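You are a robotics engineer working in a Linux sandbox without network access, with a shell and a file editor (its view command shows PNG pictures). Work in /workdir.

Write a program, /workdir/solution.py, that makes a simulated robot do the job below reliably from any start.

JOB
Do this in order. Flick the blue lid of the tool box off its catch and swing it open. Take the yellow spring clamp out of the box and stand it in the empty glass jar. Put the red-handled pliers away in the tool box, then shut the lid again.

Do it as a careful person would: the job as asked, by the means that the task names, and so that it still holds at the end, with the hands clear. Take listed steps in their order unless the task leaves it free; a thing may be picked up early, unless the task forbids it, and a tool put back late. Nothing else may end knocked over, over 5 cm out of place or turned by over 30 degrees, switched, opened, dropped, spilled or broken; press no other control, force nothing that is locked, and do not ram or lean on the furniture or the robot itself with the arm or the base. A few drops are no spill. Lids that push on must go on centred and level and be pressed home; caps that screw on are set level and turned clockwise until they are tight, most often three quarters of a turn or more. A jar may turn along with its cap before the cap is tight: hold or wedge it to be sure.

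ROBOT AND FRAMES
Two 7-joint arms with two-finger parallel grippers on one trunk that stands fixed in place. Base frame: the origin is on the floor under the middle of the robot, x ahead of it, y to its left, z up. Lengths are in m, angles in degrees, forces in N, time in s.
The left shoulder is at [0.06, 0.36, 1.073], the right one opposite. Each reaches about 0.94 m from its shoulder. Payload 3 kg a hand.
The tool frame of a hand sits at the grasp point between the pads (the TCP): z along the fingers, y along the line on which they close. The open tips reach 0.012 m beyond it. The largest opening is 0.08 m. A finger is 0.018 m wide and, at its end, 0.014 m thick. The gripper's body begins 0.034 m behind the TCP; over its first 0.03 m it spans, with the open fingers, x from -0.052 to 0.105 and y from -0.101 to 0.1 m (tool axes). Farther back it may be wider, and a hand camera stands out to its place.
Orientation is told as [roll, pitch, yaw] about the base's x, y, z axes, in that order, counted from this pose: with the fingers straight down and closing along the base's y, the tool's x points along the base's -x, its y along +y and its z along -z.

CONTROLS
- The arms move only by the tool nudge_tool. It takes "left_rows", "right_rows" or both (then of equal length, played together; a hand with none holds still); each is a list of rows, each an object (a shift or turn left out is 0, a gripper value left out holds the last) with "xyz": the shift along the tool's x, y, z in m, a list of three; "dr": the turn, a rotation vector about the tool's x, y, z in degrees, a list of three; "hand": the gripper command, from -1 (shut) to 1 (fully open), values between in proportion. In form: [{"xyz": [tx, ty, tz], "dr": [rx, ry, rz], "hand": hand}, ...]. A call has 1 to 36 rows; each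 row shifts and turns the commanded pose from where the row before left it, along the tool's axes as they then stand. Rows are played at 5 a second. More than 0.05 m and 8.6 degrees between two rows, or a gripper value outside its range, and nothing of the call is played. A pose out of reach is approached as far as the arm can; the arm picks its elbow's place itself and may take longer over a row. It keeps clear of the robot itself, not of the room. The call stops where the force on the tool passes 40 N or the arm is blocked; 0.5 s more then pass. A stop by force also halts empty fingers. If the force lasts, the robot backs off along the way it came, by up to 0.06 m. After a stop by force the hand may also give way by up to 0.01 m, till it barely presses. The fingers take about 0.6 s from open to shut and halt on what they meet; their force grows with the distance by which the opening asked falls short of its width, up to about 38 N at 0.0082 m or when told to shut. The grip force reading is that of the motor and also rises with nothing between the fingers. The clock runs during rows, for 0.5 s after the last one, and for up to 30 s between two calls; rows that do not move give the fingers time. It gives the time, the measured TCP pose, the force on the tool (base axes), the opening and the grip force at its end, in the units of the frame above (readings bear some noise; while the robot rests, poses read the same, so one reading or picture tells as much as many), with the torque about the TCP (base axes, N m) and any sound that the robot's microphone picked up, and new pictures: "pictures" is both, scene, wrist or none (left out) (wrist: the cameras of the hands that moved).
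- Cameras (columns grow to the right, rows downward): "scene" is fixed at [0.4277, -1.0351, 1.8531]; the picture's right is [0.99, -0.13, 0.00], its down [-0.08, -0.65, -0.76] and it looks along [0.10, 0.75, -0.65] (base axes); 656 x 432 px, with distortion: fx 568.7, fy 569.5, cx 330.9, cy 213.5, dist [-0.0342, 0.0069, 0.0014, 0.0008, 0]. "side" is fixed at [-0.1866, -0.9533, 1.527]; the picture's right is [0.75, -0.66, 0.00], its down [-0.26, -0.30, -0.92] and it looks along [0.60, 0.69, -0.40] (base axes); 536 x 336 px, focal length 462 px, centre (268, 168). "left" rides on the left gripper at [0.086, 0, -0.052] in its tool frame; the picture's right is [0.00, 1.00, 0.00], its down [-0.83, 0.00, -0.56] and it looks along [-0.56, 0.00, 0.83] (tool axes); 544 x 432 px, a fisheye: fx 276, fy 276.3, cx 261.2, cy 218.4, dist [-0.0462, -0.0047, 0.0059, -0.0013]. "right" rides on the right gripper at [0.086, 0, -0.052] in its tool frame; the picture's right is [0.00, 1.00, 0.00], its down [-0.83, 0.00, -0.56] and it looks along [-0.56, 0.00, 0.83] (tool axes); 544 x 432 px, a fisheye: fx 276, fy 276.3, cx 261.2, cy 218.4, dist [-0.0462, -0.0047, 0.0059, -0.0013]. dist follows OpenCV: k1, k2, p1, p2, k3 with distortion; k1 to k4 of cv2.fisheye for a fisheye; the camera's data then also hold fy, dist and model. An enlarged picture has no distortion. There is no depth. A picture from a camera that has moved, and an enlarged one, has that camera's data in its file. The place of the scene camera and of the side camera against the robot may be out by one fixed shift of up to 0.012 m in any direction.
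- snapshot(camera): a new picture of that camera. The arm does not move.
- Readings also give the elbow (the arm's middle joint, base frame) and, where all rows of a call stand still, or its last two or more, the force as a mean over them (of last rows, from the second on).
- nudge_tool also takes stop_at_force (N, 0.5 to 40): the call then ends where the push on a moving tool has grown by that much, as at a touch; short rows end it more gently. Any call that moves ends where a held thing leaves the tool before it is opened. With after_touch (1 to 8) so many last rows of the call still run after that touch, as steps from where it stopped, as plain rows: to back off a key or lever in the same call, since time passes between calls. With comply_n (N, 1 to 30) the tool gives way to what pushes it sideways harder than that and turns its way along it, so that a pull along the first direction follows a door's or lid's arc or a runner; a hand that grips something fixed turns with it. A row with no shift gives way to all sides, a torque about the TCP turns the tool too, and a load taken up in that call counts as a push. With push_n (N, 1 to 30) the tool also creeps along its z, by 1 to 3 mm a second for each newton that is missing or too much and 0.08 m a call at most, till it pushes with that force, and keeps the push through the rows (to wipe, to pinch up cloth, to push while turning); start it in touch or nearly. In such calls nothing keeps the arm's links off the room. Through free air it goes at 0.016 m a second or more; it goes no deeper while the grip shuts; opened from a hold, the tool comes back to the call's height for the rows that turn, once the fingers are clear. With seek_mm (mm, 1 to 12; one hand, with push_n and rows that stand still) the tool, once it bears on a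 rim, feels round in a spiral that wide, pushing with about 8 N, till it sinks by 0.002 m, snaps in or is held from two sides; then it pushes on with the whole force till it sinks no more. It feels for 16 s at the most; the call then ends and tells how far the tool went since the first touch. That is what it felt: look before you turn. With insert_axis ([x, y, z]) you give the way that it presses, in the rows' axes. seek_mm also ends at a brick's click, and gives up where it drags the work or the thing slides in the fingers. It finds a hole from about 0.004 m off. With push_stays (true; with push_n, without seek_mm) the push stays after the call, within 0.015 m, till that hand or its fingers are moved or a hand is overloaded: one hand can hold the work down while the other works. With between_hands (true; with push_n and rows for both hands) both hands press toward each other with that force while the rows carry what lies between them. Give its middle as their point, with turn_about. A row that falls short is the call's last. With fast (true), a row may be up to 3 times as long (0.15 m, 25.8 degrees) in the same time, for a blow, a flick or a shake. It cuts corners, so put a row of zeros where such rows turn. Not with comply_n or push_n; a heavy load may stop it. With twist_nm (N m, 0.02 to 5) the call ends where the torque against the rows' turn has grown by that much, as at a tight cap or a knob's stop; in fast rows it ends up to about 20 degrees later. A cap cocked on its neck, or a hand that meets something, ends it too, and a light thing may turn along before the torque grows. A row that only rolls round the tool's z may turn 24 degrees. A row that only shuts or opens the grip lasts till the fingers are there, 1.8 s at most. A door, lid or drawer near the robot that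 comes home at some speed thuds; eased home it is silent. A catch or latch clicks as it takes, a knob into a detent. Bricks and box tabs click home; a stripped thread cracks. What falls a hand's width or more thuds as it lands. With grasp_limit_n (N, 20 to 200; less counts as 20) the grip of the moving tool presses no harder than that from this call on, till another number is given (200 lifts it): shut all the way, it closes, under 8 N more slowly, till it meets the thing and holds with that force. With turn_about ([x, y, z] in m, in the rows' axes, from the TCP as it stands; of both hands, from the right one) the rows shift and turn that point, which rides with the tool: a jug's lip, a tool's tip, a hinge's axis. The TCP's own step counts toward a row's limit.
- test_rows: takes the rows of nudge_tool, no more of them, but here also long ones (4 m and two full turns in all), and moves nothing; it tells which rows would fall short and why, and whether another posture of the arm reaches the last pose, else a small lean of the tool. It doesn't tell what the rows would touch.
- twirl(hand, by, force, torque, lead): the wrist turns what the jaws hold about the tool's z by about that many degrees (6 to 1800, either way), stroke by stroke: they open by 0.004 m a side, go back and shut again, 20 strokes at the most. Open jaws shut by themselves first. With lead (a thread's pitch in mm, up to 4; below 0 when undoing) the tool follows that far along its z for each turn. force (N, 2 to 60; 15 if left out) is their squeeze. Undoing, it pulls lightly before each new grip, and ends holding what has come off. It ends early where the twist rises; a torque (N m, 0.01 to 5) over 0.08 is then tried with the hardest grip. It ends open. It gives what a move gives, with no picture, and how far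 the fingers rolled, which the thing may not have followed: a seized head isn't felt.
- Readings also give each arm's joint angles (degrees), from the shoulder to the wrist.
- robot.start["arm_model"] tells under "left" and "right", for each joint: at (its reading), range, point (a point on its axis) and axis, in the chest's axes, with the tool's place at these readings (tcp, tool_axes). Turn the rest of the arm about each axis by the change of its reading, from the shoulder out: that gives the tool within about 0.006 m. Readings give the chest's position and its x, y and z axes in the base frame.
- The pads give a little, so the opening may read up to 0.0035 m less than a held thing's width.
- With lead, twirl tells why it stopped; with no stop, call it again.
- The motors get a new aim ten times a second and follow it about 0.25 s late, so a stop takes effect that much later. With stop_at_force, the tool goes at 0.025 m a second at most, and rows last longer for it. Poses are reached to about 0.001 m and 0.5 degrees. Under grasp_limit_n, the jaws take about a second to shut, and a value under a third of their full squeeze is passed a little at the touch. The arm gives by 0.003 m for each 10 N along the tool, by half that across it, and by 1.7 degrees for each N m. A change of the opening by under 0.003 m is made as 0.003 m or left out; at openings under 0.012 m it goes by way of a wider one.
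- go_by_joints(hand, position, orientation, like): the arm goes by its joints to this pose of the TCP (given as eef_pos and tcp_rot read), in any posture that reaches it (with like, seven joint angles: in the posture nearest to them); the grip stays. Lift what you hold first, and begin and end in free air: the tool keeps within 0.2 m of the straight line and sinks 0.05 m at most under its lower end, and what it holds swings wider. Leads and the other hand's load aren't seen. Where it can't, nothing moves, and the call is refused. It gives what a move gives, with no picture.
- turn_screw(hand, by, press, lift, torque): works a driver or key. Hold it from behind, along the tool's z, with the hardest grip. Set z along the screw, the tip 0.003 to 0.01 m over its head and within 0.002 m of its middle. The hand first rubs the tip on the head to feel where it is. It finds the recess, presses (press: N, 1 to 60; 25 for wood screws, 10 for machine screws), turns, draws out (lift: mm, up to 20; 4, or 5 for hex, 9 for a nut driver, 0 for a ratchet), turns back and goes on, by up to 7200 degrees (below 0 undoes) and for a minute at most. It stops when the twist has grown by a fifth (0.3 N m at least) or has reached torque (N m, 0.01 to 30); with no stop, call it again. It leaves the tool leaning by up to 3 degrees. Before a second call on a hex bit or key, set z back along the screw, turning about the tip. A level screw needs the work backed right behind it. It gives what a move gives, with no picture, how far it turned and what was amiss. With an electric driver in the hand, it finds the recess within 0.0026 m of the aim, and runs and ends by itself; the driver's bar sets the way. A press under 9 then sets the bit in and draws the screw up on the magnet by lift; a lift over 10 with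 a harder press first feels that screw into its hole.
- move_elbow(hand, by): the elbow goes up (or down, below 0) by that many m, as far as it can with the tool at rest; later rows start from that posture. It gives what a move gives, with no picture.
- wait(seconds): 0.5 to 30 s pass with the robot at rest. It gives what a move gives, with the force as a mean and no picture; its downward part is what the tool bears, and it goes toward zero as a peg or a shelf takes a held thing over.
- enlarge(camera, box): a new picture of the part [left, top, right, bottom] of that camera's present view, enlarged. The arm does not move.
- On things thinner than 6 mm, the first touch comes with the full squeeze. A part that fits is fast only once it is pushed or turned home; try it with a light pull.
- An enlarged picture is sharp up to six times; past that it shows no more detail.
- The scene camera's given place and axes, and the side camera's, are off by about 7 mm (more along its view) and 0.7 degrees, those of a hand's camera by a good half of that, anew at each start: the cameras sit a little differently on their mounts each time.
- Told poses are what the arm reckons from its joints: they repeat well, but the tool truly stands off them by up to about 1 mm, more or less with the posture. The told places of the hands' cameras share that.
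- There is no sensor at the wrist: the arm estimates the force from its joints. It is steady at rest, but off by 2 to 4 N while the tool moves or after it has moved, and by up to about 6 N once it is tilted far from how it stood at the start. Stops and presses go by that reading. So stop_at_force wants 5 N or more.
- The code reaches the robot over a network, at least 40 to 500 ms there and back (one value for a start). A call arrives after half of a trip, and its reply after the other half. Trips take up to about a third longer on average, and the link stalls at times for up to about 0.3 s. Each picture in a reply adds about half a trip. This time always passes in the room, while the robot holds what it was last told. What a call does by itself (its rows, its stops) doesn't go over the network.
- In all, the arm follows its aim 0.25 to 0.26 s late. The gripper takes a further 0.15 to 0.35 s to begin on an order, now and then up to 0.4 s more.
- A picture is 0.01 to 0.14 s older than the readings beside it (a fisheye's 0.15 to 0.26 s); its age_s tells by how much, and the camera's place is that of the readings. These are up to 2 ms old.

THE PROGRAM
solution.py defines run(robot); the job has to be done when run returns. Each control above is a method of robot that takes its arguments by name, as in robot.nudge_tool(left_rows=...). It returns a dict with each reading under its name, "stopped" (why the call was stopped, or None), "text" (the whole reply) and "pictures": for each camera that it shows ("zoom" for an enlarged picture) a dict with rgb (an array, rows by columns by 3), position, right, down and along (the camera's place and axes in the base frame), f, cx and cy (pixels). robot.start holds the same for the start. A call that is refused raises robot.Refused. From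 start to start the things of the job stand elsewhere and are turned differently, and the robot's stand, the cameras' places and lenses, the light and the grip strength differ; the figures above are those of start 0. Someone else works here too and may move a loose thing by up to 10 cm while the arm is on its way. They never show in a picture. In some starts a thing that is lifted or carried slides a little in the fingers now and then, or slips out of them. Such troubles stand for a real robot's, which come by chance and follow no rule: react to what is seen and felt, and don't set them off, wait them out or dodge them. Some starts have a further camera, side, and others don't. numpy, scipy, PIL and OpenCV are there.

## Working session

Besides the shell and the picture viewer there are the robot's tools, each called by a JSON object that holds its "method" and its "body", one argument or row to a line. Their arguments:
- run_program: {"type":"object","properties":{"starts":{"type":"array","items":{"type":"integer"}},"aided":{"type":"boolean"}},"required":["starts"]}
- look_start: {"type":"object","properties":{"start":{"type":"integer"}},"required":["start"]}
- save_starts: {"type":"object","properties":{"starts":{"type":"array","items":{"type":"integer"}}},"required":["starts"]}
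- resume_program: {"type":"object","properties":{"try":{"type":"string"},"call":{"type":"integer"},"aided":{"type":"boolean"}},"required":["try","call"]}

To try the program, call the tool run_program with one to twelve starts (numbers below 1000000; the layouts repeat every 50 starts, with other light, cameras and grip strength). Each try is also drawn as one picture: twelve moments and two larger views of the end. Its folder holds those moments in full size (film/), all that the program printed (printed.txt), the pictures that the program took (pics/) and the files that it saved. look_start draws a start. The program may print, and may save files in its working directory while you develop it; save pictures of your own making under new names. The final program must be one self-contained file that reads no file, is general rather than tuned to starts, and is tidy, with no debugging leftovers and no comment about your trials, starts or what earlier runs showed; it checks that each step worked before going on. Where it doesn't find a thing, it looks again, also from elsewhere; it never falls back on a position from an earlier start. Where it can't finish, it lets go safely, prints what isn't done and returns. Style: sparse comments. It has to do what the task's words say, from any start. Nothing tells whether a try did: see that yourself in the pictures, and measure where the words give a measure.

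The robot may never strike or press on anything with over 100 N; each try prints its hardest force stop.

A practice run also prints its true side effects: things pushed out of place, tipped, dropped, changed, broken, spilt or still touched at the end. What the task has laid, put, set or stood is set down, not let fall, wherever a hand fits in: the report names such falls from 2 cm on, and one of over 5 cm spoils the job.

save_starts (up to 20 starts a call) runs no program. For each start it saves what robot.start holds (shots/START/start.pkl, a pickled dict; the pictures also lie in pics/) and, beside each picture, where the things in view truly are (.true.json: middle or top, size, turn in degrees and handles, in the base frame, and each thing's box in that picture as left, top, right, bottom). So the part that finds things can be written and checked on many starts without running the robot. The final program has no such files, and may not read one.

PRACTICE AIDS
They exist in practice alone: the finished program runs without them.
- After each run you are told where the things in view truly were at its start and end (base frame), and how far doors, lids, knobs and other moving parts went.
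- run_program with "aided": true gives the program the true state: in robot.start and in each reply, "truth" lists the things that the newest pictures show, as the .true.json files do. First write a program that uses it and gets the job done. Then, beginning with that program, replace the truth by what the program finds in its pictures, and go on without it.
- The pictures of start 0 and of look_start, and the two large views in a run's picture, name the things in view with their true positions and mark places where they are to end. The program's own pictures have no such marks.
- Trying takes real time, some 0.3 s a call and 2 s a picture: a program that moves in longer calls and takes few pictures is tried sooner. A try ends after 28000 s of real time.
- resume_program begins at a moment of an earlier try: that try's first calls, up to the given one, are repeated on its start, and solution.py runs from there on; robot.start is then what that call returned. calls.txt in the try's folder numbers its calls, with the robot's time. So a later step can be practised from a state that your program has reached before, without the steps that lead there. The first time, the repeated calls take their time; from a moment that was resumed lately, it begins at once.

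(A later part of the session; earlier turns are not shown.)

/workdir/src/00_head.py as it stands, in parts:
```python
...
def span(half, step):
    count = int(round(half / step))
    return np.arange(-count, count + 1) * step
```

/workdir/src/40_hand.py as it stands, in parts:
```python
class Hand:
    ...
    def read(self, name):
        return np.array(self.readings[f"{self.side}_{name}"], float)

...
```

```bash
cd /workdir && cat src/30_arm.py src/40_hand.py src/50_plan.py
```

```text
# ---------------------------------------------------------------- arms

class Arm:
    """Kinematics of one arm, for many postures at a time, and balls that cover it."""

    def __init__(self, start, hand):
        model = start["arm_model"][hand]
        chest, origin = np.array(start["chest axes"], float).T, np.array(start["chest position"], float)
        self.zero = np.array(model["at"], float)
        self.low, self.high = np.array(model["range"], float).T
        self.points = np.array(model["point"]) @ chest.T + origin
        self.axes = unit(np.array(model["axis"]) @ chest.T)
        self.tcp = chest @ model["tcp"] + origin
        self.tool = chest @ np.array(model["tool_axes"]).T
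        self.cross = np.cross(np.eye(3), self.axes[:, None])
        self.cover()

    def cover(self):
        shoulder, elbow, wrist = self.points[[1, 3, 5]]
        upper = self.axes[2] * np.sign(self.axes[2] @ (elbow - shoulder))
        fore = self.axes[4] * np.sign(self.axes[4] @ (wrist - elbow))
        finger = self.tool[:, 2]
        hub = self.tcp + finger * ((wrist - self.tcp) @ finger)
        bulge = unit(np.cross(hub - wrist, finger))
        balls = [(3, shoulder + 0.25 * upper, 0.068)]
        balls += [(4, elbow + d * self.axes[3], 0.064) for d in (-0.055, 0, 0.055)]
        balls += [(5, wrist - d * fore + b * bulge, r) for d, b, r in (
            (0.29, 0, 0.064), (0.22, 0.005, 0.06), (0.16, 0.05, 0.05), (0.11, 0.085, 0.036),
            (0.06, 0.09, 0.038), (0, 0.08, 0.054), (0, 0.03, 0.055))]
        balls += [(6, wrist, 0.055)] + [(6, hub + d * finger, 0.052) for d in (-0.045, 0.01, 0.065)]
        self.link = np.array([b[0] for b in balls])
        self.centres = np.array([b[1] for b in balls])
        self.radii = np.array([b[2] for b in balls])

    def links(self, q):
        angle = np.radians(np.atleast_2d(q) - self.zero)[..., None, None]
        own = np.eye(3) + np.sin(angle) * self.cross + (1 - np.cos(angle)) * (self.cross @ self.cross)
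        shift = self.points - np.einsum("nkij,kj->nki", own, self.points)
        turns, shifts = [np.tile(np.eye(3), (len(own), 1, 1))], [np.zeros((len(own), 3))]
        for k in range(7):
            shifts.append(shifts[-1] + np.einsum("nij,nj->ni", turns[-1], shift[:, k]))
            turns.append(turns[-1] @ own[:, k])
        return np.stack(turns, 1), np.stack(shifts, 1)

    def forward(self, q):
        """TCP places, tool axes and Jacobians (turns weighted as 0.25 m a radian)."""
        turns, shifts = self.links(q)
        tcp = turns[:, 7] @ self.tcp + shifts[:, 7]
        points = np.einsum("nkij,kj->nki", turns[:, :7], self.points) + shifts[:, :7]
        axes = np.einsum("nkij,kj->nki", turns[:, :7], self.axes)
        jacobian = np.concatenate([np.cross(axes, tcp[:, None] - points), 0.25 * axes], -1)
        return tcp, turns[:, 7] @ self.tool, jacobian.transpose(0, 2, 1)

    def balls(self, q):
        turns, shifts = self.links(q)
        return (turns[:, self.link] @ self.centres[..., None])[..., 0] + shifts[:, self.link]

    def solve(self, position, axes, q, rounds):
        """Postures near q that reach the poses, and which of them got there."""
        q = np.atleast_2d(q).astype(float)
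        for left in range(rounds, -1, -1):
            tcp, tool, jacobian = self.forward(q)
            turn = Rotation.from_matrix(axes @ tool.transpose(0, 2, 1)).as_rotvec()
            error = np.concatenate([position - tcp, 0.25 * turn], -1)
            size = np.linalg.norm(error, axis=1)
            if not left or size.max() < 1e-4:
                return q, size < 5e-4
            square = jacobian @ jacobian.transpose(0, 2, 1) + 1e-4 * np.eye(6)
            step = np.degrees(np.einsum("nik,ni->nk", jacobian, np.linalg.solve(square, error[..., None])[..., 0]))
            step *= np.minimum(1, 20 / np.maximum(np.abs(step).max(1, keepdims=True), 1e-9))
            q = np.clip(q + step, self.low, self.high)

    def track(self, positions, axes, q):
        """Follows rows of poses (one row for each posture); gives the postures and which rows were kept to."""
        postures, kept = [], np.ones(len(q), bool)
        for k in range(positions.shape[1]):
            moved, there = self.solve(positions[:, k], axes[:, k], q, 5)
            kept &= there & (np.abs(moved - q).max(1) < 35)
            q = moved
            postures.append(q)
        return np.stack(postures, 1), kept

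    def strain(self, q):
        """Grows near the joints' limits and near singular postures."""
        margin = np.minimum(q - self.low, self.high - q)
        weakest = np.linalg.svd(self.forward(q)[2], compute_uv=False)[:, -1]
        return (np.clip(1 - margin / 18, 0, 1) ** 2).sum(1) * 4 + np.clip(1 - weakest / 0.06, 0, 1) ** 2 * 4


class Hand:
    """One arm of the robot with its gripper and camera."""

    BODY = np.array([[0, y, z, 0.031] for y in span(0.072, 0.036) for z in (-0.064, -0.1)]
                    + [[-0.034, y, -0.075, 0.02] for y in span(0.035, 0.035)]
                    + [[0.093, 0, -0.062, 0.018], [0.058, 0, -0.08, 0.012]])

    def __init__(self, robot, readings, side):
        self.robot, self.readings, self.side = robot, readings, side
        self.arm = Arm(readings, side)
        self.aim = self.pose()
        self.held = self.seat = None
        self.parked = False
        self.mount, _ = find_mount(readings["pictures"][side], self.opening())

    def read(self, name):
        return np.array(self.readings[f"{self.side}_{name}"], float)

    def pose(self):
        return self.read("eef_pos"), rot("xyz", self.read("tcp_rot")) @ FINGERS_DOWN

    def joints(self):
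        return self.read("joint angles")

    def opening(self):
        return float(self.read("opening"))

    def grips_something(self):
        return self.opening() > 0.012 and self.read("finger_force") > 3

    def fingers(self, opening):
        """Balls that cover the fingers and what they hold."""
        balls = [[0, side * (opening / 2 + y), z, radius] for side in (-1, 1)
                 for y, z, radius in ((0.007, 0.002, 0.01), (0.017, -0.022, 0.012))]
        if self.held:
            balls += [[*(self.seat[0] + self.seat[1] @ ball[:3]), ball[3]] for ball in self.held.balls]
        return np.array(balls)

    def view(self, picture):
        view = View(picture, self.mount)
        view.mask_gripper(self.pose(), self.opening())
        return view

    def look(self):
        reply = self.robot.snapshot(camera=self.side)
        return self.view(reply["pictures"][self.side])

    def play(self, rows, **options):
        reply = self.robot.nudge_tool(**{f"{self.side}_rows": rows}, **options)
        self.readings.update(reply)
        if reply["stopped"]:
            self.aim = self.pose()
        return reply["stopped"]

    def follow(self, poses, step=0.03, turn=7.0, **options):
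        """Moves through the poses; gives why the arm stopped short, or None."""
        way = [self.aim] + fill_in([self.aim, *poses], step, turn)
        rows = [{"xyz": (before.T @ (end - start)).tolist(), "dr": turn_between(before, after).tolist()}
                for (start, before), (end, after) in itertools.pairwise(way)]
        for first in range(0, len(rows), 36):
            self.aim = way[min(first + 36, len(rows))]
            stopped = self.play(rows[first:first + 36], **options)
            if stopped:
                return stopped
        return None

    def move(self, *poses, step=0.03, turn=7.0):
        """Moves through free air and makes sure of the last pose."""
        for _ in range(3):
            stopped = self.follow(poses, step, turn)
            if stopped:
                raise Trouble(f"the {self.side} arm {stopped}")
            position, axes = self.pose()
            miss = np.linalg.norm(position - poses[-1][0]) + 0.002 * np.linalg.norm(turn_between(axes, poses[-1][1]))
            if miss < 0.0035:
                return
            self.aim, poses = self.pose(), poses[-1:]
        if miss > 0.01:
            raise Trouble(f"the {self.side} arm fell short of its aim")

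    def grip(self, opening):
        rows = [{"hand": opening / 0.04 - 1}] * 2
        if self.play(rows):
            self.play(rows)
        return self.opening()

    def go_by_joints(self, q, pose=None):
        position, axes = pose or (part[0] for part in self.arm.forward(q)[:2])
        angles = Rotation.from_matrix(axes @ FINGERS_DOWN).as_euler("xyz", degrees=True)
        try:
            reply = self.robot.go_by_joints(hand=self.side, position=position.tolist(),
                                            orientation=angles.tolist(), like=q.tolist())
        except self.robot.Refused as refusal:
            raise Trouble(str(refusal)) from None
        self.readings.update(reply)
        self.aim = self.pose() if reply["stopped"] else (position, axes)
        if reply["stopped"]:
            raise Trouble(f"the {self.side} arm {reply['stopped']}")


# ---------------------------------------------------------------- keeping clear
# Blocks are x from, x to, y from, y to, z from, z to. The furniture is told from the box's place.

ROBOT = [[-0.2, 0.17, -0.5, 0.5, 0, 0.74], [-0.2, -0.07, -0.06, 0.06, 0, 2],
         [-0.01, 0.13, 0.29, 0.43, 0, 1.12], [-0.01, 0.13, -0.43, -0.29, 0, 1.12]]
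COUNTER = [[-0.2, 0.45, -1.3, 0.8, 0.6, TABLE_Z]]
FURNITURE = [[0.45, 1, -2, 2, 0, 2], [-2, 1, 0.8, 1, 0, 2], [0.285, 0.45, -0.7, 0.8, 1.26, 1.45],
             [-0.7, -0.075, 0.555, 0.8, 1.03, 1.6], [-0.44, -0.36, 0.52, 0.56, 1.2, 1.4],
             [0.155, 0.42, -0.085, 0.265, 0.82, 1.06], [0.1, 0.42, -0.63, -0.135, 0.82, 0.905],
             [0.08, 0.12, 0.43, 0.72, 0.82, 0.88], [0.2, 0.35, 0.38, 0.78, 0.82, 0.96],
             [0, 0.4, -1.2, -0.85, 0.82, 1.25]]
BOX_WALLS = [[-0.102, -0.094, -0.197, 0.197, TABLE_Z, BOX_RIM], [0.094, 0.11, -0.197, 0.197, TABLE_Z, BOX_RIM],
             [-0.102, 0.11, 0.189, 0.197, TABLE_Z, BOX_RIM], [-0.102, 0.11, -0.197, -0.189, TABLE_Z, BOX_RIM]]
LID = [[-0.22, 0, -0.198, 0.198, 0, 0.06], [-0.125, -0.085, -0.08, 0.08, 0.06, 0.09]]
JAR = [[-0.042, 0.042, -0.042, 0.042, TABLE_Z, JAR_RIM]]
CLAMP_IN_JAR = [[-0.04, 0.04, -0.04, 0.04, JAR_RIM, 1.0]]


@dataclass
class Way:
    """A row of tool poses that would do a step; cost says how little it is liked."""
    poses: list
    cost: float = 0.0
    note: object = None


class Planner:
    """Picks hands, postures and routes that keep the arms clear of the room and of each other."""

    def __init__(self, hands):
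        self.hands = hands
        self.things = {}
        self.random = np.random.default_rng(0)
        self.put("robot", ROBOT, (np.zeros(3), np.eye(3)))

    def put(self, name, blocks, pose):
        self.things[name] = (np.array(blocks, float).reshape(-1, 3, 2), pose)

    def distances(self, points, names):
        nearest = np.full(points.shape[:-1], 1.0, np.float32)
        for name in names:
            blocks, (origin, axes) = self.things[name]
            inside = ((points - origin) @ axes).astype(np.float32)
            for block in blocks.astype(np.float32):
                beyond = np.maximum(np.maximum(block[:, 0] - inside, inside - block[:, 1]), 0)
                nearest = np.minimum(nearest, np.sqrt(np.einsum("...i,...i", beyond, beyond)))
        return nearest

    def from_other_arm(self, hand, points):
        other = next(h for h in self.hands if h is not hand)
        position, axes = other.pose()
        parts = np.vstack([other.BODY, other.fingers(other.opening())])
        centres = np.vstack([other.arm.balls(other.joints())[0], position + parts[:, :3] @ axes.T])
        radii = np.concatenate([other.arm.radii, parts[:, 3]]) + 0.02
        return (cdist(points.reshape(-1, 3), centres) - radii).min(1).reshape(points.shape[:-1])

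    def clearance(self, hand, points, radii, skip):
        nearest = self.distances(points, set(self.things) - set(skip))
        if "other arm" not in skip:
            nearest = np.minimum(nearest, self.from_other_arm(hand, points))
        return (nearest - radii).min(-1)

    def arm_clearance(self, hand, q, skip=()):
        balls = hand.arm.balls(q.reshape(-1, 7))
        return self.clearance(hand, balls, hand.arm.radii + 0.008, skip).reshape(q.shape[:-1])

    def tool_clearance(self, hand, positions, axes, opening, touch=(), skip=()):
        """The fingers and their load may touch some things; others are skipped altogether."""
        result = np.inf
        for parts, left_out in ((hand.BODY, skip), (hand.fingers(opening), (*touch, *skip))):
            points = positions[..., None, :] + parts[:, :3] @ np.swapaxes(axes, -1, -2)
            result = np.minimum(result, self.clearance(hand, points, parts[:, 3], left_out))
        return result

    def choose(self, ways, hands, opening=None, touch=(), skip=()):
        """The best of the ways, with the hand and first posture for it; None if none can be done."""
        positions, axes = stacked([way.poses[:1] + fill_in(way.poses, 0.05, 15) for way in ways])
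        best = (np.inf, None)
        for hand in hands:
            room = self.tool_clearance(hand, positions, axes, hand.opening() if opening is None else opening,
                                       (*touch, "counter"), skip).min(1)
            cost = np.array([way.cost for way in ways]) + crowding(room)
            liked = np.argsort(cost)[:min(60, np.isfinite(cost).sum())]
            if not len(liked):
                continue
            arm, now = hand.arm, hand.joints()
            direct, kept = arm.track(*stacked([fill_in([hand.aim, ways[k].poses[0]], 0.05, 15) for k in liked]),
                                     np.tile(now, (len(liked), 1)))
            which = np.concatenate([liked[kept], np.resize(liked, 900)])
            seeds = np.vstack([direct[kept, -1], self.random.uniform(arm.low + 15, arm.high - 15, (900, 7))])
            detour = (np.arange(len(which)) >= kept.sum()) * (3.0 if hand.held else 1.5) + hand.parked
            first, there = arm.solve(positions[which, 0], axes[which, 0], seeds, 30)
            if not there.any():
                continue
            which, first, detour = which[there], first[there], detour[there]
            q, kept = arm.track(positions[which], axes[which], first)
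            total = (cost[which] + detour + 0.006 * np.abs(first - now).max(1) + np.where(kept, 0, np.inf)
                     + arm.strain(q.reshape(-1, 7)).reshape(len(q), -1).max(1)
                     + 2 * crowding(self.arm_clearance(hand, q, skip).min(1)))
            if total.min() < best[0]:
                best = (total.min(), (ways[which[total.argmin()]], hand, first[total.argmin()]))
        return best[1]

    def route_clearance(self, hand, q):
        positions, axes, _ = hand.arm.forward(q.reshape(-1, 7))
        tool = self.tool_clearance(hand, positions, axes, hand.opening()).reshape(q.shape[:-1])
        return np.minimum(tool, self.arm_clearance(hand, q)), positions.reshape(*q.shape[:-1], 3)

    def travel(self, hand, pose, goal):
        """Brings the hand to the pose, with its arm in about the goal posture."""
        now = hand.joints()
        ends, _ = self.route_clearance(hand, np.array([now, goal]))
        q, kept = hand.arm.track(*stacked([fill_in([hand.aim, pose], 0.02, 7)]), now[None])
        if kept[0] and np.abs(q[0, -1] - goal).max() < 15:
            if self.route_clearance(hand, q[0])[0].min() > min(0.015, ends.min() - 0.004):
                return hand.move(pose, step=0.025 if hand.held else 0.04)
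        share = np.linspace(0, 1, 41)
        needed = np.minimum(0.03, np.minimum(ends[0] + 0.2 * share, ends[1] + 0.2 * (1 - share)) - 0.004)
        for vias, spread in ((1, 15), (1, 40), (2, 30), (2, 55), (3, 45), (3, 70)):
            nodes = np.tile(np.linspace(now, goal, vias + 2), (250, 1, 1))
            nodes[1:, 1:-1] += self.random.normal(0, spread, (249, vias, 7)) * self.random.random((249, 1, 1))
            nodes[:, 1:-1] = np.clip(nodes[:, 1:-1], hand.arm.low + 5, hand.arm.high - 5)
            weights = np.clip(1 - np.abs(share[:, None] * (vias + 1) - np.arange(vias + 2)), 0, 1)
            room, positions = self.route_clearance(hand, weights @ nodes)
            length = np.linalg.norm(np.diff(positions, axis=1), axis=2).sum(1)
            cost = length + 0.003 * np.abs(np.diff(nodes, axis=1)).max(2).sum(1) + 0.1 * crowding(room[:, 3:-3].min(1))
            cost = np.where((room > needed).all(1), cost, np.inf)
            if np.isfinite(cost.min()):
                stops = [start + (end - start) * part for start, end in itertools.pairwise(nodes[cost.argmin()])
                         for part in np.linspace(0, 1, int(np.abs(end - start).max() / 40) + 2)[1:]]
                for stop in stops[:-1]:
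                    hand.go_by_joints(stop)
                return hand.go_by_joints(goal, pose)
        raise Trouble(f"no clear route for the {hand.side} arm")


def stacked(rows):
    """Rows of poses as arrays of one length."""
    longest = max(map(len, rows))
    rows = [row + row[-1:] * (longest - len(row)) for row in rows]
    return np.array([[pose[0] for pose in row] for row in rows]), np.array([[pose[1] for pose in row] for row in rows])


def crowding(clearance):
    return np.where(clearance > 0, 0.03 / (np.abs(clearance) + 0.004), np.inf)
```

```bash
cd /workdir && cat src/60_job.py
```

```text
# ---------------------------------------------------------------- the job

FACING = np.array([[0.0, 0.0, 1.0], [0.0, -1.0, 0.0], [1.0, 0.0, 0.0]])
FLIPPED = np.diag([1.0, -1.0, -1.0])
AJAR = 1.2
LID_ROOM = -0.014
LID_LEANS = (0.15, 0.3, 0.45, 0.6)
AT_LID = {"touch": ("box",), "skip": ("lid",)}


def backed(pose, distance):
    return shifted(pose, -distance * pose[1][:, 2])


def hand_pose(thing, seat):
    """The hand's pose that brings a thing, seated so in it, to the pose given."""
    axes = thing[1] @ seat[1].T
    return thing[0] - axes @ seat[0], axes


def spots_on(where, xs, ys):
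    return place(where, lattice(np.arange(*xs, 0.004), np.arange(*ys, 0.004), [0]))[:, :2]


class Job:
    def __init__(self, robot):
        self.robot = robot
        readings = dict(robot.start)
        self.hands = [Hand(robot, readings, side) for side in HANDS]
        self.planner = Planner(self.hands)
        self.room = self.box = self.home = self.jar = self.pliers = None
        self.lid = 0.0

    # -- moving about

    def choose(self, ways, hands, **options):
        chosen = self.planner.choose(ways, hands, **options)
        if chosen is None:
            raise OutOfReach("no arm can get there without touching something")
        return chosen

    def best_hand(self, ways, skip=(), **options):
        return self.choose(ways, self.hands, skip=(*skip, "other arm"), **options)[1]

    def reach(self, ways, hand=None, **options):
        """Brings a hand to the start of the best of the ways, with the other arm out of the way."""
        hand = hand or self.best_hand(ways, **options)
        for other in self.hands:
            if other is not hand:
                self.park(other)
        way, _, posture = self.choose(ways, [hand], **options)
        hand.parked = False
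        self.planner.travel(hand, way.poses[0], posture)
        return hand, way

    def park(self, hand):
        if hand.parked:
            return
        side = 1 if hand.side == "left" else -1
        ways = [Way([(spot, rot("z", yaw) @ FINGERS_DOWN)], -8 * np.linalg.norm(spot[:2] - self.box[:2]))
                for spot in lattice([0.3, 0.36, 0.42], side * np.array([0.2, 0.3, 0.4]), [1.17, 1.27])
                for yaw in (-45, 0, 45)]
        way, _, posture = self.choose(ways, [hand])
        self.planner.travel(hand, way.poses[0], posture)
        hand.parked = True

    # -- looking

    def note_room(self, where):
        self.room = np.array(where)
        for name, blocks in (("counter", COUNTER), ("furniture", FURNITURE)):
            self.planner.put(name, blocks, pose_at(where, np.zeros(3), np.eye(3)))

    def note_box(self, where, lid):
        self.box, self.lid = np.array(where), lid
        self.planner.put("box", BOX_WALLS, pose_at(where, np.zeros(3), np.eye(3)))
        self.planner.put("lid", LID, pose_at(where, HINGE, rot("y", lid)))

    def note_jar(self, spot, blocks=JAR):
        self.jar = spot
        self.planner.put("jar", blocks, pose_at([*spot, self.room[2]], np.zeros(3), np.eye(3)))

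    def free_spots(self, near=None):
        """Where a loose thing may stand on the counter."""
        spots = spots_on(self.room, (-0.19, 0.1), (-0.72, 0.76))
        spots = spots[(np.abs(local(self.box, np.pad(spots, ((0, 0), (0, 1))))[:, :2]) > [0.11, 0.205]).any(1)]
        return spots if near is None else spots[np.linalg.norm(spots - near[:2], axis=1) < 0.2]

    def see_box(self, hand, edges, lid):
        view = hand.look()
        for reach in (0.028, 0.11):
            where, angle, agree = fit_box(view, self.box, lid, edges, reach)
            if agree > 0.5:
                self.note_box(where, angle)
                return view
        raise Trouble("the tool box does not look as it should")

    def see_jar(self, view, near=None):
        spots = self.free_spots(near)
        spots = spots[self.planner.distances(np.pad(spots, ((0, 0), (0, 1)), constant_values=0.85), ("box", "furniture")) > 0.038]
        spot, match = find_jar(view, spots, 0.004)
        return spot if match > 0.05 else None

    def see_tool(self, view, tool, floor, near=None):
        spots = spots_on(self.box, (-0.09, 0.09), (-0.19, 0.19)) if floor == BOX_FLOOR else self.free_spots(near)
        where, match = find_lying(view, tool, floor, spots)
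        return where if match > 0.55 else None

    def see_held(self, hand):
        seat, match = find_held(hand.look(), hand.held, hand.pose(), hand.seat)
        if match < 0.35 or not hand.grips_something():
            raise Trouble(f"the {hand.held.name} slipped in the fingers")
        hand.seat = seat

    def search_counter(self, name, see, stations):
        """Looks down on the counter from one station after another."""
        for y in stations:
            ways = [Way([pose_at(self.room, [x, y, 1.14], rot("z", yaw) @ rot("y", -lean) @ FINGERS_DOWN)],
                        abs(yaw) / 60 + lean / 30) for x in (-0.12, -0.06) for yaw in span(90, 45) for lean in (0, 20, 40)]
            try:
                hand, _ = self.reach(ways, next((h for h in self.hands if h.held), None))
            except OutOfReach:
                continue
            found = see(hand.look())
            if found is not None:
                return found
        raise Trouble(f"the {name} cannot be found")

    def look_into_box(self, hand=None):
        ways = [Way([pose_at(self.box, [-0.005, 0, z], rot("y", -lean) @ FINGERS_DOWN)], lean / 20 + 10 * abs(z - 1.06))
                for z in (1.04, 1.06, 1.09) for lean in (0, 15)]
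        hand, _ = self.reach(ways, hand)
        return self.see_box(hand, FROM_ABOVE, WIDE_OPEN)

    def survey(self):
        views = [hand.view(self.robot.start["pictures"][hand.side]) for hand in self.hands]
        where, match = find_shut_box(views)
        if match < 0.3:
            raise Trouble("the tool box is not in sight")
        self.note_room(where)
        self.note_box(where, 0.0)
        right, left = views
        spot = self.see_jar(right)
        if spot is not None:
            self.note_jar(spot)
        self.pliers = self.see_tool(left, PLIERS, TABLE_Z)

    # -- the lid

    def tab_pose(self, angle, lean, where=None):
        """The pose that pinches the tab by its ends with the lid at this angle."""
        axes = rot("y", lean * angle) @ FACING
        return pose_at(self.box if where is None else where, on_lid(TAB, angle) - axes @ [-0.0055, 0, 0.008], axes)

    def facing(self, x, z):
        return pose_at(self.box, [x, 0, z], FACING)

    def flick_poses(self):
        return [self.facing(-0.135, 0.885), self.facing(-0.114, 0.885), self.facing(-0.112, 0.975)]

    def swing_poses(self, start, end, lean, low_place, high_place):
        """The tab's arc; the box is slid from one place to the other while the lid is low."""
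        angles = np.linspace(start, end, int(abs(end - start) / 3) + 2)
        return [self.tab_pose(a, lean, low_place + (high_place - low_place) * np.clip((a - 3) / 9, 0, 1)) for a in angles]

    def roomy_place(self):
        """Where the box has to stand for its lid to open without meeting what is behind it."""
        pull = min(0.0, LID_ROOM - local(self.room, [*self.box[:2], 0])[0])
        return np.append(place(self.box, [pull, 0, 0])[:2], self.box[2])

    def opening_poses(self, lean):
        return self.swing_poses(max(self.lid, AJAR), 104, lean, self.box, self.roomy_place())

    def over_lid_pose(self, lean):
        return shifted(self.tab_pose(WIDE_OPEN, lean), rot("z", self.box[2]) @ [-0.05, 0, 0.025])

    def face_box(self, hand=None):
        """Looks at the catch from in front, if it can be from a posture that will do for flick and swing."""
        front = self.facing(-0.19, 0.965)
        ways = [Way([front, *self.flick_poses(), *self.opening_poses(lean)], 2 * abs(lean - 0.45)) for lean in LID_LEANS]
        hand, _ = self.reach(ways + [Way([front, *self.flick_poses()], 8.0)], hand, opening=0, **AT_LID)
        if hand.opening() > 0.01:
            hand.grip(0.0)
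        self.see_box(hand, FROM_FRONT, 1.0)
        return hand

    def flick(self, hand, stroke):
        before, under, above = self.flick_poses()
        hand.move(before, step=0.02)
        hand.move(under, step=0.005)
        rise = under[1].T @ (above[0] - under[0])
        count = round(np.linalg.norm(rise) / stroke)
        hand.aim = above
        hand.play([{"xyz": (rise / count).tolist()}] * count, fast=True)
        lowered = shifted(above, -0.05 * UP)
        hand.follow([lowered], step=0.004)
        hand.move(backed(lowered, 0.03), self.facing(-0.19, 0.965))
        self.see_box(hand, FROM_FRONT, 1.0)

    def pinch_tab(self, hand, pose):
        hand.move(backed(pose, 0.025))
        hand.follow([pose], step=0.005)
        if not 0.066 < hand.grip(0.0) < 0.074:
            raise Trouble("the fingers missed the lid's tab")

    def swing(self, hand, poses):
        self.pinch_tab(hand, poses[0])
        stopped = hand.follow(poses[1:], step=0.02)
        if stopped:
            raise Trouble(f"swinging the lid, the arm {stopped}")

    def open_lid(self):
        hand = self.face_box()
        if self.home is None:
            self.note_room(self.box)
            self.home = self.box
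        for stroke in (0.045, 0.09, 0.09):
            if self.lid < AJAR:
                self.flick(hand, stroke)
        if self.lid < AJAR:
            raise Trouble("the lid stays on its catch")
        ways = [Way([backed(self.tab_pose(self.lid, lean), 0.04), *self.opening_poses(lean), self.over_lid_pose(lean)],
                    2 * abs(lean - 0.45), lean) for lean in LID_LEANS]
        hand, way = self.reach(ways, opening=FULL_OPENING, **AT_LID)
        hand.grip(FULL_OPENING)
        self.see_box(hand, FROM_FRONT, self.lid)
        self.swing(hand, self.opening_poses(way.note))
        self.note_box(self.roomy_place(), WIDE_OPEN)
        hand.grip(FULL_OPENING)
        hand.move(self.over_lid_pose(way.note))
        self.see_box(hand, OVER_OPEN_LID, WIDE_OPEN)

    def closing_poses(self, lean):
        back = self.box + np.append(np.clip(self.home[:2] - self.box[:2], -0.03, 0.03), 0)
        return self.swing_poses(self.lid, 3, lean, back, self.box), back

    def shut_lid(self):
        ways = [Way([self.over_lid_pose(lean), *self.closing_poses(lean)[0]], 2 * abs(lean - 0.45), lean) for lean in LID_LEANS]
        hand, way = self.reach(ways, opening=FULL_OPENING, **AT_LID)
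        hand.grip(FULL_OPENING)
        self.see_box(hand, OVER_OPEN_LID, WIDE_OPEN)
        lean = way.note
        poses, back = self.closing_poses(lean)
        self.swing(hand, poses)
        self.note_box(back, 3.0)
        for angle in (2, 1, 0, -1, -2):
            if hand.follow([self.tab_pose(angle, lean)], step=0.002):
                break
        hand.follow([self.tab_pose(0, lean)], step=0.002)
        hand.grip(FULL_OPENING)
        hand.move(backed(self.tab_pose(0, lean), 0.04))
        self.see_box(hand, FROM_FRONT, 1.0)
        if self.lid > AJAR:
            raise Trouble("the lid has not latched")

    # -- taking and leaving things

    def grasp_ways(self, tool, where, floor):
        sides, skews = ((0,), (0,)) if tool is CLAMP else ((0, 180), (0, -12, 12, -25, 25))
        ways = []
        for side, skew, lean, more in itertools.product(sides, skews, (0, 5, -5, 10, -10, 20, -20, 32, -32, 45, -45), (0, 15)):
            flat = rot("z", where[2] + skew)
            axes, raised = (flat @ rot("y", a) @ rot("z", side) @ FLIPPED for a in (lean, lean + np.copysign(more, lean)))
            lowest = 0.012 * np.cos(np.radians(lean)) + 0.009 * abs(np.sin(np.radians(lean)))
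            grasp = np.array([*where[:2], floor + max(lowest + 0.002, tool.thickness / 2 + 0.0045)]), axes
            seat = axes.T @ UP * (floor + tool.thickness / 2 - grasp[0][2]), axes.T @ flat
            ways.append(Way([backed((grasp[0], raised), 0.14), shifted(grasp, 0.05 * UP), grasp],
                            (abs(lean) + abs(skew) + more / 3) / 6, seat))
        return ways

    def hover(self, tool, where, floor, hand):
        """Comes down over the tool, following it if it has been moved; gives the hand and its way."""
        for _ in range(4):
            chosen, way = self.reach(self.grasp_ways(tool, where, floor), hand, opening=FULL_OPENING)
            if chosen.opening() < FULL_OPENING - 0.002:
                chosen.grip(FULL_OPENING)
            for stage in (0, 1):
                chosen.move(way.poses[stage])
                seen = self.see_tool(chosen.look(), tool, floor, where)
                if seen is None:
                    chosen.move(way.poses[0])
                    raise Trouble(f"the {tool.name} went out of sight")
                before, where = where, seen
                if tool is PLIERS:
                    self.pliers = where
                if np.linalg.norm(where[:2] - before[:2]) > 0.008 or abs(wrap(where[2] - before[2])) > 5:
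                    chosen.move(way.poses[0])
                    break
                way.poses = [pose_at(where, local(before, p), rot("z", -before[2]) @ axes) for p, axes in way.poses]
            else:
                return chosen, way
        raise Trouble(f"the {tool.name} would not stay put")

    def take(self, tool, where, floor, hand=None):
        hand, way = self.hover(tool, where, floor, hand)
        top, low, grasp = way.poses
        # The clamp's handles flare: the fingers come down where it is narrower and slide back.
        landing = shifted(grasp, grasp[1] @ way.note[1][:, 0] * (0.007 if tool is CLAMP else 0.0))
        hand.move(shifted(landing, 0.028 * UP), step=0.015)
        if hand.follow([landing], step=0.005, stop_at_force=12):
            hand.move(low, top)
            raise Trouble(f"the fingers landed on the {tool.name}")
        hand.follow([grasp], step=0.003)
        hand.grip(0.068 if tool is CLAMP else 0.0)
        if not hand.grips_something():
            hand.grip(FULL_OPENING)
            hand.move(low, top)
            raise Trouble(f"the fingers missed the {tool.name}")
        hand.held, hand.seat = tool, way.note
        hand.move(low, step=0.01)
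        hand.move(top, step=0.02)
        self.see_held(hand)
        return hand

    def lay_down(self, hand, way):
        top, down = way.poses
        hand.move(shifted(down, 0.02 * UP), step=0.015)
        hand.follow([shifted(down, -0.003 * UP)], step=0.004, stop_at_force=8)
        hand.grip(min(hand.opening() + 0.016, FULL_OPENING))
        hand.held = None
        hand.move(shifted(down, 0.03 * UP), step=0.01)
        hand.move(top)

    def lay_on_counter(self, hand):
        """Lays what the hand holds on a free part of the counter; gives its place."""
        ways = []
        for x, y, yaw in lattice([-0.08, -0.04], [-0.42, -0.36, 0.36, 0.42], np.arange(0, 360, 30)):
            where = np.array([*place(self.room, [x, y, 0])[:2], self.room[2] + yaw])
            others = [self.jar] + [self.pliers] * (hand.held is not PLIERS)
            near = [other for other in others if other is not None and np.linalg.norm(other[:2] - where[:2]) < 0.2]
            down = hand_pose(pose_at(where, (TABLE_Z + hand.held.thickness / 2) * UP, np.eye(3)), hand.seat)
            ways.append(Way([shifted(down, 0.1 * UP), down], 20 * len(near) + 10 * np.linalg.norm(down[0] - hand.aim[0]), where))
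        _, way = self.reach(ways, hand)
        self.lay_down(hand, way)
        return way.note

    # -- the clamp

    def over_jar(self, seat, heading, tip_z):
        axes = rot("z", heading) @ STANDING
        return hand_pose((np.array([*self.jar, tip_z]) - axes @ CLAMP_TIP, axes), seat)

    def jar_ways(self, seat):
        ways = []
        for heading, side in itertools.product(self.room[2] + span(120, 15), (-1, 1)):
            watch = pose_at([*self.jar, heading], [-0.02, 0.075 * side, 1.1], rot("y", -25) @ FINGERS_DOWN)
            down = [self.over_jar(seat, heading, z) for z in (JAR_RIM + 0.02, JAR_FLOOR + 0.005)]
            ways.append(Way([watch, *down, shifted(down[1], rot("z", heading) @ [-0.05, 0, 0])], 0, heading))
        return ways

    def find_jar_again(self):
        self.note_jar(self.search_counter("jar", self.see_jar, (-0.38, -0.52, -0.26, 0.38)))

    def take_clamp(self):
        if self.jar is None:
            self.find_jar_again()
        hand = self.best_hand(self.jar_ways((np.zeros(3), rot("y", -30) @ FLIPPED)), skip=("jar",))
        where = self.see_tool(self.look_into_box(hand), CLAMP, BOX_FLOOR)
        if where is not None:
            self.take(CLAMP, where, BOX_FLOOR, hand)
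            self.reach([Way([pose_at(self.box, [-0.02, 0, 1.1], rot("y", -25) @ FINGERS_DOWN)])], hand)
        else:
            where = self.search_counter("clamp", lambda view: self.see_tool(view, CLAMP, TABLE_Z), (-0.36, -0.5, 0.36))
            self.take(CLAMP, where, TABLE_Z, hand)
        return hand

    def move_clamp(self):
        hand = next((h for h in self.hands if h.held), None) or self.take_clamp()
        for _ in range(5):
            _, way = self.reach(self.jar_ways(hand.seat), hand, skip=("jar",))
            before, spot = self.jar, self.see_jar(hand.look(), self.jar)
            if spot is None:
                self.find_jar_again()
                continue
            self.note_jar(spot)
            if np.linalg.norm(spot - before) < 0.02:
                break
        else:
            raise Trouble("the jar would not stay put")
        heading = way.note
        for _ in range(2):
            hand.move(self.over_jar(hand.seat, heading, JAR_RIM + 0.02), step=0.02, turn=5)
            self.see_held(hand)
        hand.move(self.over_jar(hand.seat, heading, JAR_RIM + 0.015))
        hand.follow([self.over_jar(hand.seat, heading, JAR_RIM - 0.03)], step=0.005, stop_at_force=10)
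        self.see_jar(hand.look(), self.jar)
        hand.follow([self.over_jar(hand.seat, heading, JAR_FLOOR)], step=0.005, stop_at_force=12)
        hand.grip(FULL_OPENING)
        hand.held = None
        away = shifted(hand.aim, rot("z", heading) @ [-0.05, 0, 0])
        hand.move(away, step=0.01)
        self.note_jar(self.jar, JAR + CLAMP_IN_JAR)
        match = standing_match(hand.look(), self.jar)
        hand.move(shifted(away, 0.12 * UP))
        if match < 0.1:
            raise Trouble("the clamp does not stand in the jar")

    # -- the pliers

    def rake(self, where):
        """Draws the pliers aside, from where the hand can't take them toward free room."""
        free = place(self.room, [-0.07, 0.38 * np.sign(local(self.room, [*where[:2], 0])[1]), 0])
        away = np.sign(local(where, free)[1])
        ways = []
        for lean, skew, (x, y) in itertools.product((15, 22, 30), span(20, 10), ((0.032, 0.036), (0.05, 0.033))):
            axes = rot("z", skew) @ rot("x", -away * lean) @ rot("z", 90 * away) @ FLIPPED
            start, end = (pose_at(where, [x, away * side, TABLE_Z + 0.018], axes) for side in (-y, 0.05))
            ways.append(Way([shifted(start, 0.15 * UP), start, end, shifted(end, 0.15 * UP)], abs(skew) / 20))
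        hand, way = self.reach(ways, opening=0.04)
        hand.grip(0.04)
        hand.move(shifted(way.poses[1], 0.03 * UP))
        if not hand.follow([way.poses[1]], step=0.005, stop_at_force=10):
            hand.follow([way.poses[2]], step=0.008)
        hand.move(shifted(hand.aim, 0.15 * UP))

    def take_pliers(self):
        for _ in range(3):
            if self.pliers is None:
                self.pliers = self.search_counter("pliers", lambda view: self.see_tool(view, PLIERS, TABLE_Z),
                                                  (0.36, 0.48, 0.26, 0.0, -0.36))
            try:
                return self.take(PLIERS, self.pliers, TABLE_Z)
            except OutOfReach:
                self.rake(self.pliers)
            finally:
                self.pliers = None
        raise Trouble("the pliers lie where no hand fits")

    def stowing_ways(self, seat):
        """The hand fits the box only when turned well across it."""
        ways = []
        for turn, half, x in itertools.product((-50, -42, -34, 34, 42, 50), (0, 180), span(0.028, 0.004)):
            down = hand_pose(pose_at(self.box, [x, 0, BOX_FLOOR + PLIERS.thickness / 2], rot("z", turn + half)), seat)
            ways.append(Way([shifted(down, 0.19 * UP), down]))
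        return ways

    def stow_pliers(self):
        for _ in range(3):
            hand = next((h for h in self.hands if h.held), None) or self.take_pliers()
            try:
                self.reach(self.stowing_ways(hand.seat), hand)
                self.see_box(hand, FROM_ABOVE, WIDE_OPEN)
                self.see_held(hand)
                _, way = self.reach(self.stowing_ways(hand.seat), hand)
                break
            except OutOfReach:
                self.pliers = self.lay_on_counter(hand)
        else:
            raise Trouble("the pliers cannot be brought into the box")
        self.lay_down(hand, way)
        if self.see_tool(hand.look(), PLIERS, BOX_FLOOR) is None:
            raise Trouble("the pliers are not in the box")


def run(robot):
    job = Job(robot)
    job.survey()
    job.open_lid()
    job.move_clamp()
    job.stow_pliers()
    job.shut_lid()
    for hand in job.hands:
        job.park(hand)
```

```bash
cd /workdir && cat dev/build.sh dev/hooks.py dev/env.py dev/fake.py dev/fakeall.sh
```

```text
#!/bin/bash
cd /workdir
cat src/[0-8]*.py > solution.py
if [ "$1" != final ]; then cat dev/hooks.py >> solution.py; [ -n "$1" ] && cat "$1" >> solution.py; fi
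python -c "import ast;ast.parse(open('solution.py').read())" && wc -l solution.py


# ================= DEV HOOKS
import pickle, time, traceback
np.set_printoptions(precision=4, suppress=True, linewidth=220)
_log = []
_state = {"n": 0, "last": None, "robot": None}
_NAMES = ("tool box", "tool box lid", "preserving jar", "pliers", "spring clamp")
def _truth(r):
    return {t["name"]: t for t in r.get("truth") or [] if t["name"] in _NAMES and "centre" in t}
def _brief(T):
    return "; ".join(f"{k}: {v['centre']} " + " ".join(f"{a}={v[a]}" for a in ("yaw", "tilt", "now", "foot_top_z") if a in v) for k, v in T.items())
class _Spy:
    def __init__(s, robot):
        s._r = robot; s.start = robot.start; s.Refused = robot.Refused; s.calls = 0
    def __getattr__(s, name):
        f = getattr(s._r, name)
        def g(**k):
            r = f(**k); s.calls += 1
            h = k.get("hand") or k.get("camera") or ("left" if "left_rows" in k else "right")
            _state["last"] = r
            if name in ("snapshot", "enlarge"):
                print(f"[{s.calls}] look {h}", _brief(_truth(r)))
            else:
                extra = [l for l in r["text"].split("\n") if not l.startswith(("left", "right", "chest", "clock"))]
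                print(f"[{s.calls}] {name[:5]} {h} t={r['clock']}", r[h + "_eef_pos"], r[h + "_tcp_rot"], "F", r[h + "_ft_force"], "op", r[h + "_opening"], r[h + "_finger_force"], "q", [round(x) for x in r[h + "_joint angles"]], *extra)
            return r
        return g
def _wrap_finder(name):
    f = globals()[name]
    def g(view, *a):
        out = f(view, *a)
        if not isinstance(view, list) and hasattr(view, "tag"):
            _log.append((name, view.tag, [x.name if isinstance(x, Tool) else x for x in a], out))
        print("   >", name, getattr(view, "tag", ""), [x.name for x in a if isinstance(x, Tool)], out if name != "find_held" else (out[0][0], Rotation.from_matrix(out[0][1] @ FLIPPED).as_euler("YZX", degrees=True), out[1]))
        return out
    globals()[name] = g
for _n in ("find_shut_box", "fit_box", "find_jar", "find_lying", "find_held"):
    _wrap_finder(_n)
_look = Hand.look
def _look2(self):
    v = _look(self); _state["n"] += 1; v.tag = _state["n"]
    r = _state["last"]; p = dict(r["pictures"][self.side]); p["rgb"] = cv2.imencode(".png", p["rgb"])[1]
    _log.append(("view", v.tag, dict(picture=p, mount=self.mount, pose=self.pose(), opening=self.opening(), truth=_truth(r), side=self.side)))
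    return v
Hand.look = _look2
def _trace(cls, name):
    f = getattr(cls, name)
    def g(self, *a, **k):
        t = time.process_time()
        if cls is Job: print("==", name)
        out = f(self, *a, **k)
        if name == "choose": print("   plan", len(a[0]), [h.side for h in a[1]], None if out is None else (out[1].side, out[2].round(), out[0].note if not isinstance(out[0].note, tuple) else ""), round(time.process_time() - t, 1), "s")
        return out
    setattr(cls, name, g)
_trace(Planner, "choose")
for _n in dir(Job):
    if _n in ("open_lid", "flick", "pinch_tab", "shut_lid", "take_clamp", "move_clamp", "stow_pliers", "rake", "hover", "search_counter", "recover", "stage", "press_home", "survey"):
        _trace(Job, _n)
_run = run
def run(robot):
    try:
        _run(_Spy(robot))
    except Exception:
        traceback.print_exc(); print(traceback.format_exc())
    finally:
        pickle.dump(_log, open("log.pkl", "wb"))
import pickle,json,glob,sys,time
for f in sorted(glob.glob('/workdir/src/[0-8]*.py')): exec(compile(open(f).read(),f,'exec'))
np.set_printoptions(precision=4,suppress=True,linewidth=200)
def loadpic(path):
    p=json.load(open(path.replace('.png','.json'))); p['rgb']=cv2.imread(path)[...,::-1].copy(); return p
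def start(s): return pickle.load(open(f'/workdir/shots/{s}/start.pkl','rb'))
def mounts(s):
    st=start(s); return {h:find_mount(st['pictures'][h],st[h+'_opening'])[0] for h in HANDS}
def rect(v,o,ex,ey,ru,rv,res,gain=1,step=0.01):
    us=np.arange(ru[0],ru[1],res*np.sign(ru[1]-ru[0])); vs=np.arange(rv[0],rv[1],res*np.sign(rv[1]-rv[0]))
    g=np.array(o)+us[None,:,None]*np.array(ex)+vs[:,None,None]*np.array(ey)
    uv=v.project(g).astype(np.float32)
    im=cv2.remap(v.rgb,uv[...,0],uv[...,1],cv2.INTER_CUBIC)
    im=np.clip(255*(im[...,::-1]/255.*gain)**0.7,0,255).astype(np.uint8).copy()
    U=[(i,a) for a in np.arange(-1,1.5,step) for i in [np.abs(us-a).argmin()] if abs(us[i]-a)<res]
    V=[(i,a) for a in np.arange(-1,1.5,step) for i in [np.abs(vs-a).argmin()] if abs(vs[i]-a)<res]
    for i,a in U:
        cv2.putText(im,'%d'%round(a*1000),(int(i)-10,12),0,0.33,(0,255,255))
        for j,b in V: im[j,i]=(0,255,255)
    for j,b in V: cv2.putText(im,'%d'%round(b*1000),(1,int(j)+4),0,0.33,(0,255,255))
    return im
def stack(ims,cols=1):
    h=max(i.shape[0] for i in ims); w=max(i.shape[1] for i in ims)
    if cols==1: return np.vstack([np.pad(i,((0,0),(0,w-i.shape[1]),(0,0))) for i in ims])
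    ims=[np.pad(i,((0,h-i.shape[0]),(0,w-i.shape[1]),(0,0))) for i in ims]
    ims+=[np.zeros_like(ims[0])]*(-len(ims)%cols)
    return np.vstack([np.hstack(ims[i:i+cols]) for i in range(0,len(ims),cols)])
def tool_pose(view):
    """tool pose from the told camera place"""
    R=view.axes.T@CAMERA_AXES
    u,_,v=np.linalg.svd(R); R=u@v
    return view.position-R@CAMERA_PLACE,R
_m={}
def wview(path,s,opening=0.08):
    h='left' if 'left' in path else 'right'
    if s not in _m: _m[s]=mounts(s)
    p=loadpic(path); pose=tool_pose(View(p)); v=View(p,_m[s][h]); v.mask_gripper(pose,opening); v.pose=pose; return v
def draw(v,pts=None,scale=2,gain=1.0,mask=False,col=(0,255,0),im=None):
    if im is None:
        im=np.clip(255*(v.rgb[...,::-1]/255.*gain)**0.7,0,255).astype(np.uint8)
        if mask: im=(im*(0.5+0.5*v.open[...,None])).astype(np.uint8)
        im=cv2.resize(im,None,fx=scale,fy=scale,interpolation=cv2.INTER_CUBIC)
    if pts is not None:
        for u in v.project(np.reshape(pts,(-1,3))):
            if np.abs(u).max()<2000: cv2.circle(im,tuple(((u+0.5)*scale-0.5).round().astype(int).tolist()),1,col,-1)
    return im
exec(open('/workdir/dev/env.py').read())
import traceback
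def truth(s):
    d={}
    for f in glob.glob(f'/workdir/shots/{s}/pics/*.true.json'):
        for t in json.load(open(f))['things']: d[t['name']]=t
    return d
class Fake:
    class Refused(Exception): pass
    def __init__(s,n,verbose):
        s.start=start(n); T=truth(n); s.v=verbose
        s.arm={h:Arm(s.start,h) for h in HANDS}; s.q={h:np.array(s.start[h+'_joint angles']) for h in HANDS}
        s.aim={h:(np.array(s.start[h+'_eef_pos']),rot('xyz',s.start[h+'_tcp_rot'])@FINGERS_DOWN) for h in HANDS}
        s.op={h:0.08 for h in HANDS}; s.calls=0; s.jcalls=0; s.rows=0
        ax=T['tool box lid']['axis']; yaw=np.degrees(np.arctan2(-ax[0],ax[1])); c=place([*T['tool box lid']['pivot'][:2],yaw],[-0.106,0,0])
        s.box=np.array([*c[:2],yaw]); s.lid=0; s.jar=np.array(T['preserving jar']['centre'][:2])
        p=T['pliers']; s.pl=np.array([*place([*p['centre'][:2],p['yaw']],[-0.016,0.007,0])[:2],p['yaw']]); s.step=''; s.trace=[]
    def reply(s):
        r={'stopped':None,'text':'','pictures':s.start['pictures']}
        for h in HANDS:
            p,R,_=s.arm[h].forward(s.q[h]); r[h+'_eef_pos']=p[0]; r[h+'_tcp_rot']=Rotation.from_matrix(R[0]@FINGERS_DOWN).as_euler('xyz',degrees=True)
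            r[h+'_joint angles']=s.q[h]; r[h+'_opening']=s.op[h]; r[h+'_ft_force']=[0,0,0]; r[h+'_finger_force']=38
        return r
    def snapshot(s,camera): return s.reply()
    def nudge_tool(s,**k):
        h='left' if 'left_rows' in k else 'right'; s.calls+=1
        assert 1<=len(k[h+'_rows'])<=36
        for row in k[h+'_rows']:
            p,R=s.aim[h]; d=np.array(row.get('xyz',[0,0,0.])); w=np.array(row.get('dr',[0,0,0.])); s.rows+=1
            m=3 if k.get('fast') else 1
            assert np.linalg.norm(d)<=0.05*m and np.linalg.norm(w)<=8.6*m
            s.aim[h]=(p+R@d,R@rotvec(w))
            q,ok=s.arm[h].solve(*s.aim[h],s.q[h],10); s.q[h]=q[0]; s.trace.append((h,q[0]))
            if not ok[0]: print('   SHORT',s.step,h,s.aim[h][0],q[0].round())
            if 'hand' in row:
                s.op[h]=(row['hand']+1)*0.04
                if s.op[h]<0.01:
                    l=local(s.box,s.aim[h][0])
                    if abs(l[1])<0.01 and (l[0]>-0.125) and l[2]>0.94: s.op[h]=0.07
                    elif l[2]<0.85: s.op[h]=0.05
        if k.get('fast'): s.lid=2.4
        return s.reply()
    def go_by_joints(s,hand,position,orientation,like):
        s.calls+=1; s.jcalls+=1
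        s.aim[hand]=(np.array(position),rot('xyz',orientation)@FINGERS_DOWN)
        q,ok=s.arm[hand].solve(*s.aim[hand],np.array(like),20); assert ok[0]; s.q[hand]=q[0]; s.trace.append((hand,q[0]))
        return s.reply()
R=None
find_mount=lambda p,o:(np.zeros(6),1)
find_shut_box=lambda v:(R.box+[0.005,0.005,1],1)
def fit_box(view,where,angle,edges,reach):
    if edges is OVER_OPEN_LID or edges is FROM_ABOVE: return where,105,1
    return R.box,(0 if R.step=='shut_lid' else R.lid),1
find_jar=lambda v,t,s:(R.jar,1)
def find_lying(view,tool,floor,spots):
    if tool is CLAMP: return np.array([*place(R.box,[0.016,0,0])[:2],R.box[2]+180]),1
    return R.pl,1
def find_held(view,tool,pose,guess):
    if tool is CLAMP: return (np.array([0,0,0.008]),rot('y',-DROOP)@FLIPPED),1
    return guess,1
DROOP=33
_rake=Job.rake
def rake(self,where,*a):
    _rake(self,where,*a); away=np.sign(local(where,place(self.room,[-0.07,0.38,0]))[1])
    R.pl=np.array([*place(where,[0,away*0.08,0])[:2],where[2]]); R.notes.append('rake')
Job.rake=rake
_lay=Job.lay_on_counter
def lay(self,hand):
    R.pl=_lay(self,hand); R.notes.append('stage'); return R.pl
Job.lay_on_counter=lay
standing_match=lambda v,j:1
_hover=Job.hover
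def hover(self,tool,*a):
    h,w=_hover(self,tool,*a); R.notes.append(f'({tool.name[0]} lean {np.degrees(np.arccos(-w.poses[2][1][2,2])):.0f} cost {w.cost:.1f})'); return h,w
Job.hover=hover
_ch=Planner.choose
def ch(self,ways,hands,*a,**k):
    out=_ch(self,ways,hands,*a,**k)
    if R.v: print('  plan',R.step,len(ways),[h.side for h in hands],None if out is None else (out[1].side,out[2].round(),out[0].note if not isinstance(out[0].note,tuple) else '',out[0].poses[-1][0]))
    if out and len(hands)==2: R.notes.append(out[1].side[0])
    return out
Planner.choose=ch
def go(n,verbose=False):
    global R
    R=Fake(n,verbose); R.notes=[]; t=time.time()
    try:
        job=Job(R)
        for name in ('survey','open_lid','move_clamp','stow_pliers','shut_lid'):
            R.step=name; j=R.jcalls; getattr(job,name)(); R.notes.append(f'{name[:5]}:{R.jcalls-j}')
        for h in job.hands: job.park(h)
        res='ok'
    except Trouble as e:
        res=f'FAIL {R.step} {e}'
        if verbose: traceback.print_exc()
    print(n,res,'calls',R.calls,'rows',R.rows,' '.join(R.notes),round(time.time()-t),'s',flush=True)
if __name__=='__main__':
    a=[int(x) for x in sys.argv[1:] if x!='v']
    for n in a: go(n,'v' in sys.argv)
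export OMP_NUM_THREADS=1 OPENBLAS_NUM_THREADS=1; cd /workdir
python dev/fake.py $(seq 1 2 49) > /tmp/a.txt 2>&1 &  python dev/fake.py $(seq 0 2 49) > /tmp/b.txt 2>&1; wait; cat /tmp/a.txt /tmp/b.txt | cut -c1-220
```

```bash
cd /workdir && python - <<'E'
import re
p='src/60_job.py'
s=open(p).read()
s=s.replace("itertools.product((15, 22, 30), span(20, 10), ((0.032, 0.036), (0.05, 0.033)))","itertools.product((15, 22, 30, 34), span(20, 10), ((0.032, 0.036), (0.05, 0.031)))")
open(p,'w').write(s)
E
dev/build.sh
```

```text
1309 solution.py
```

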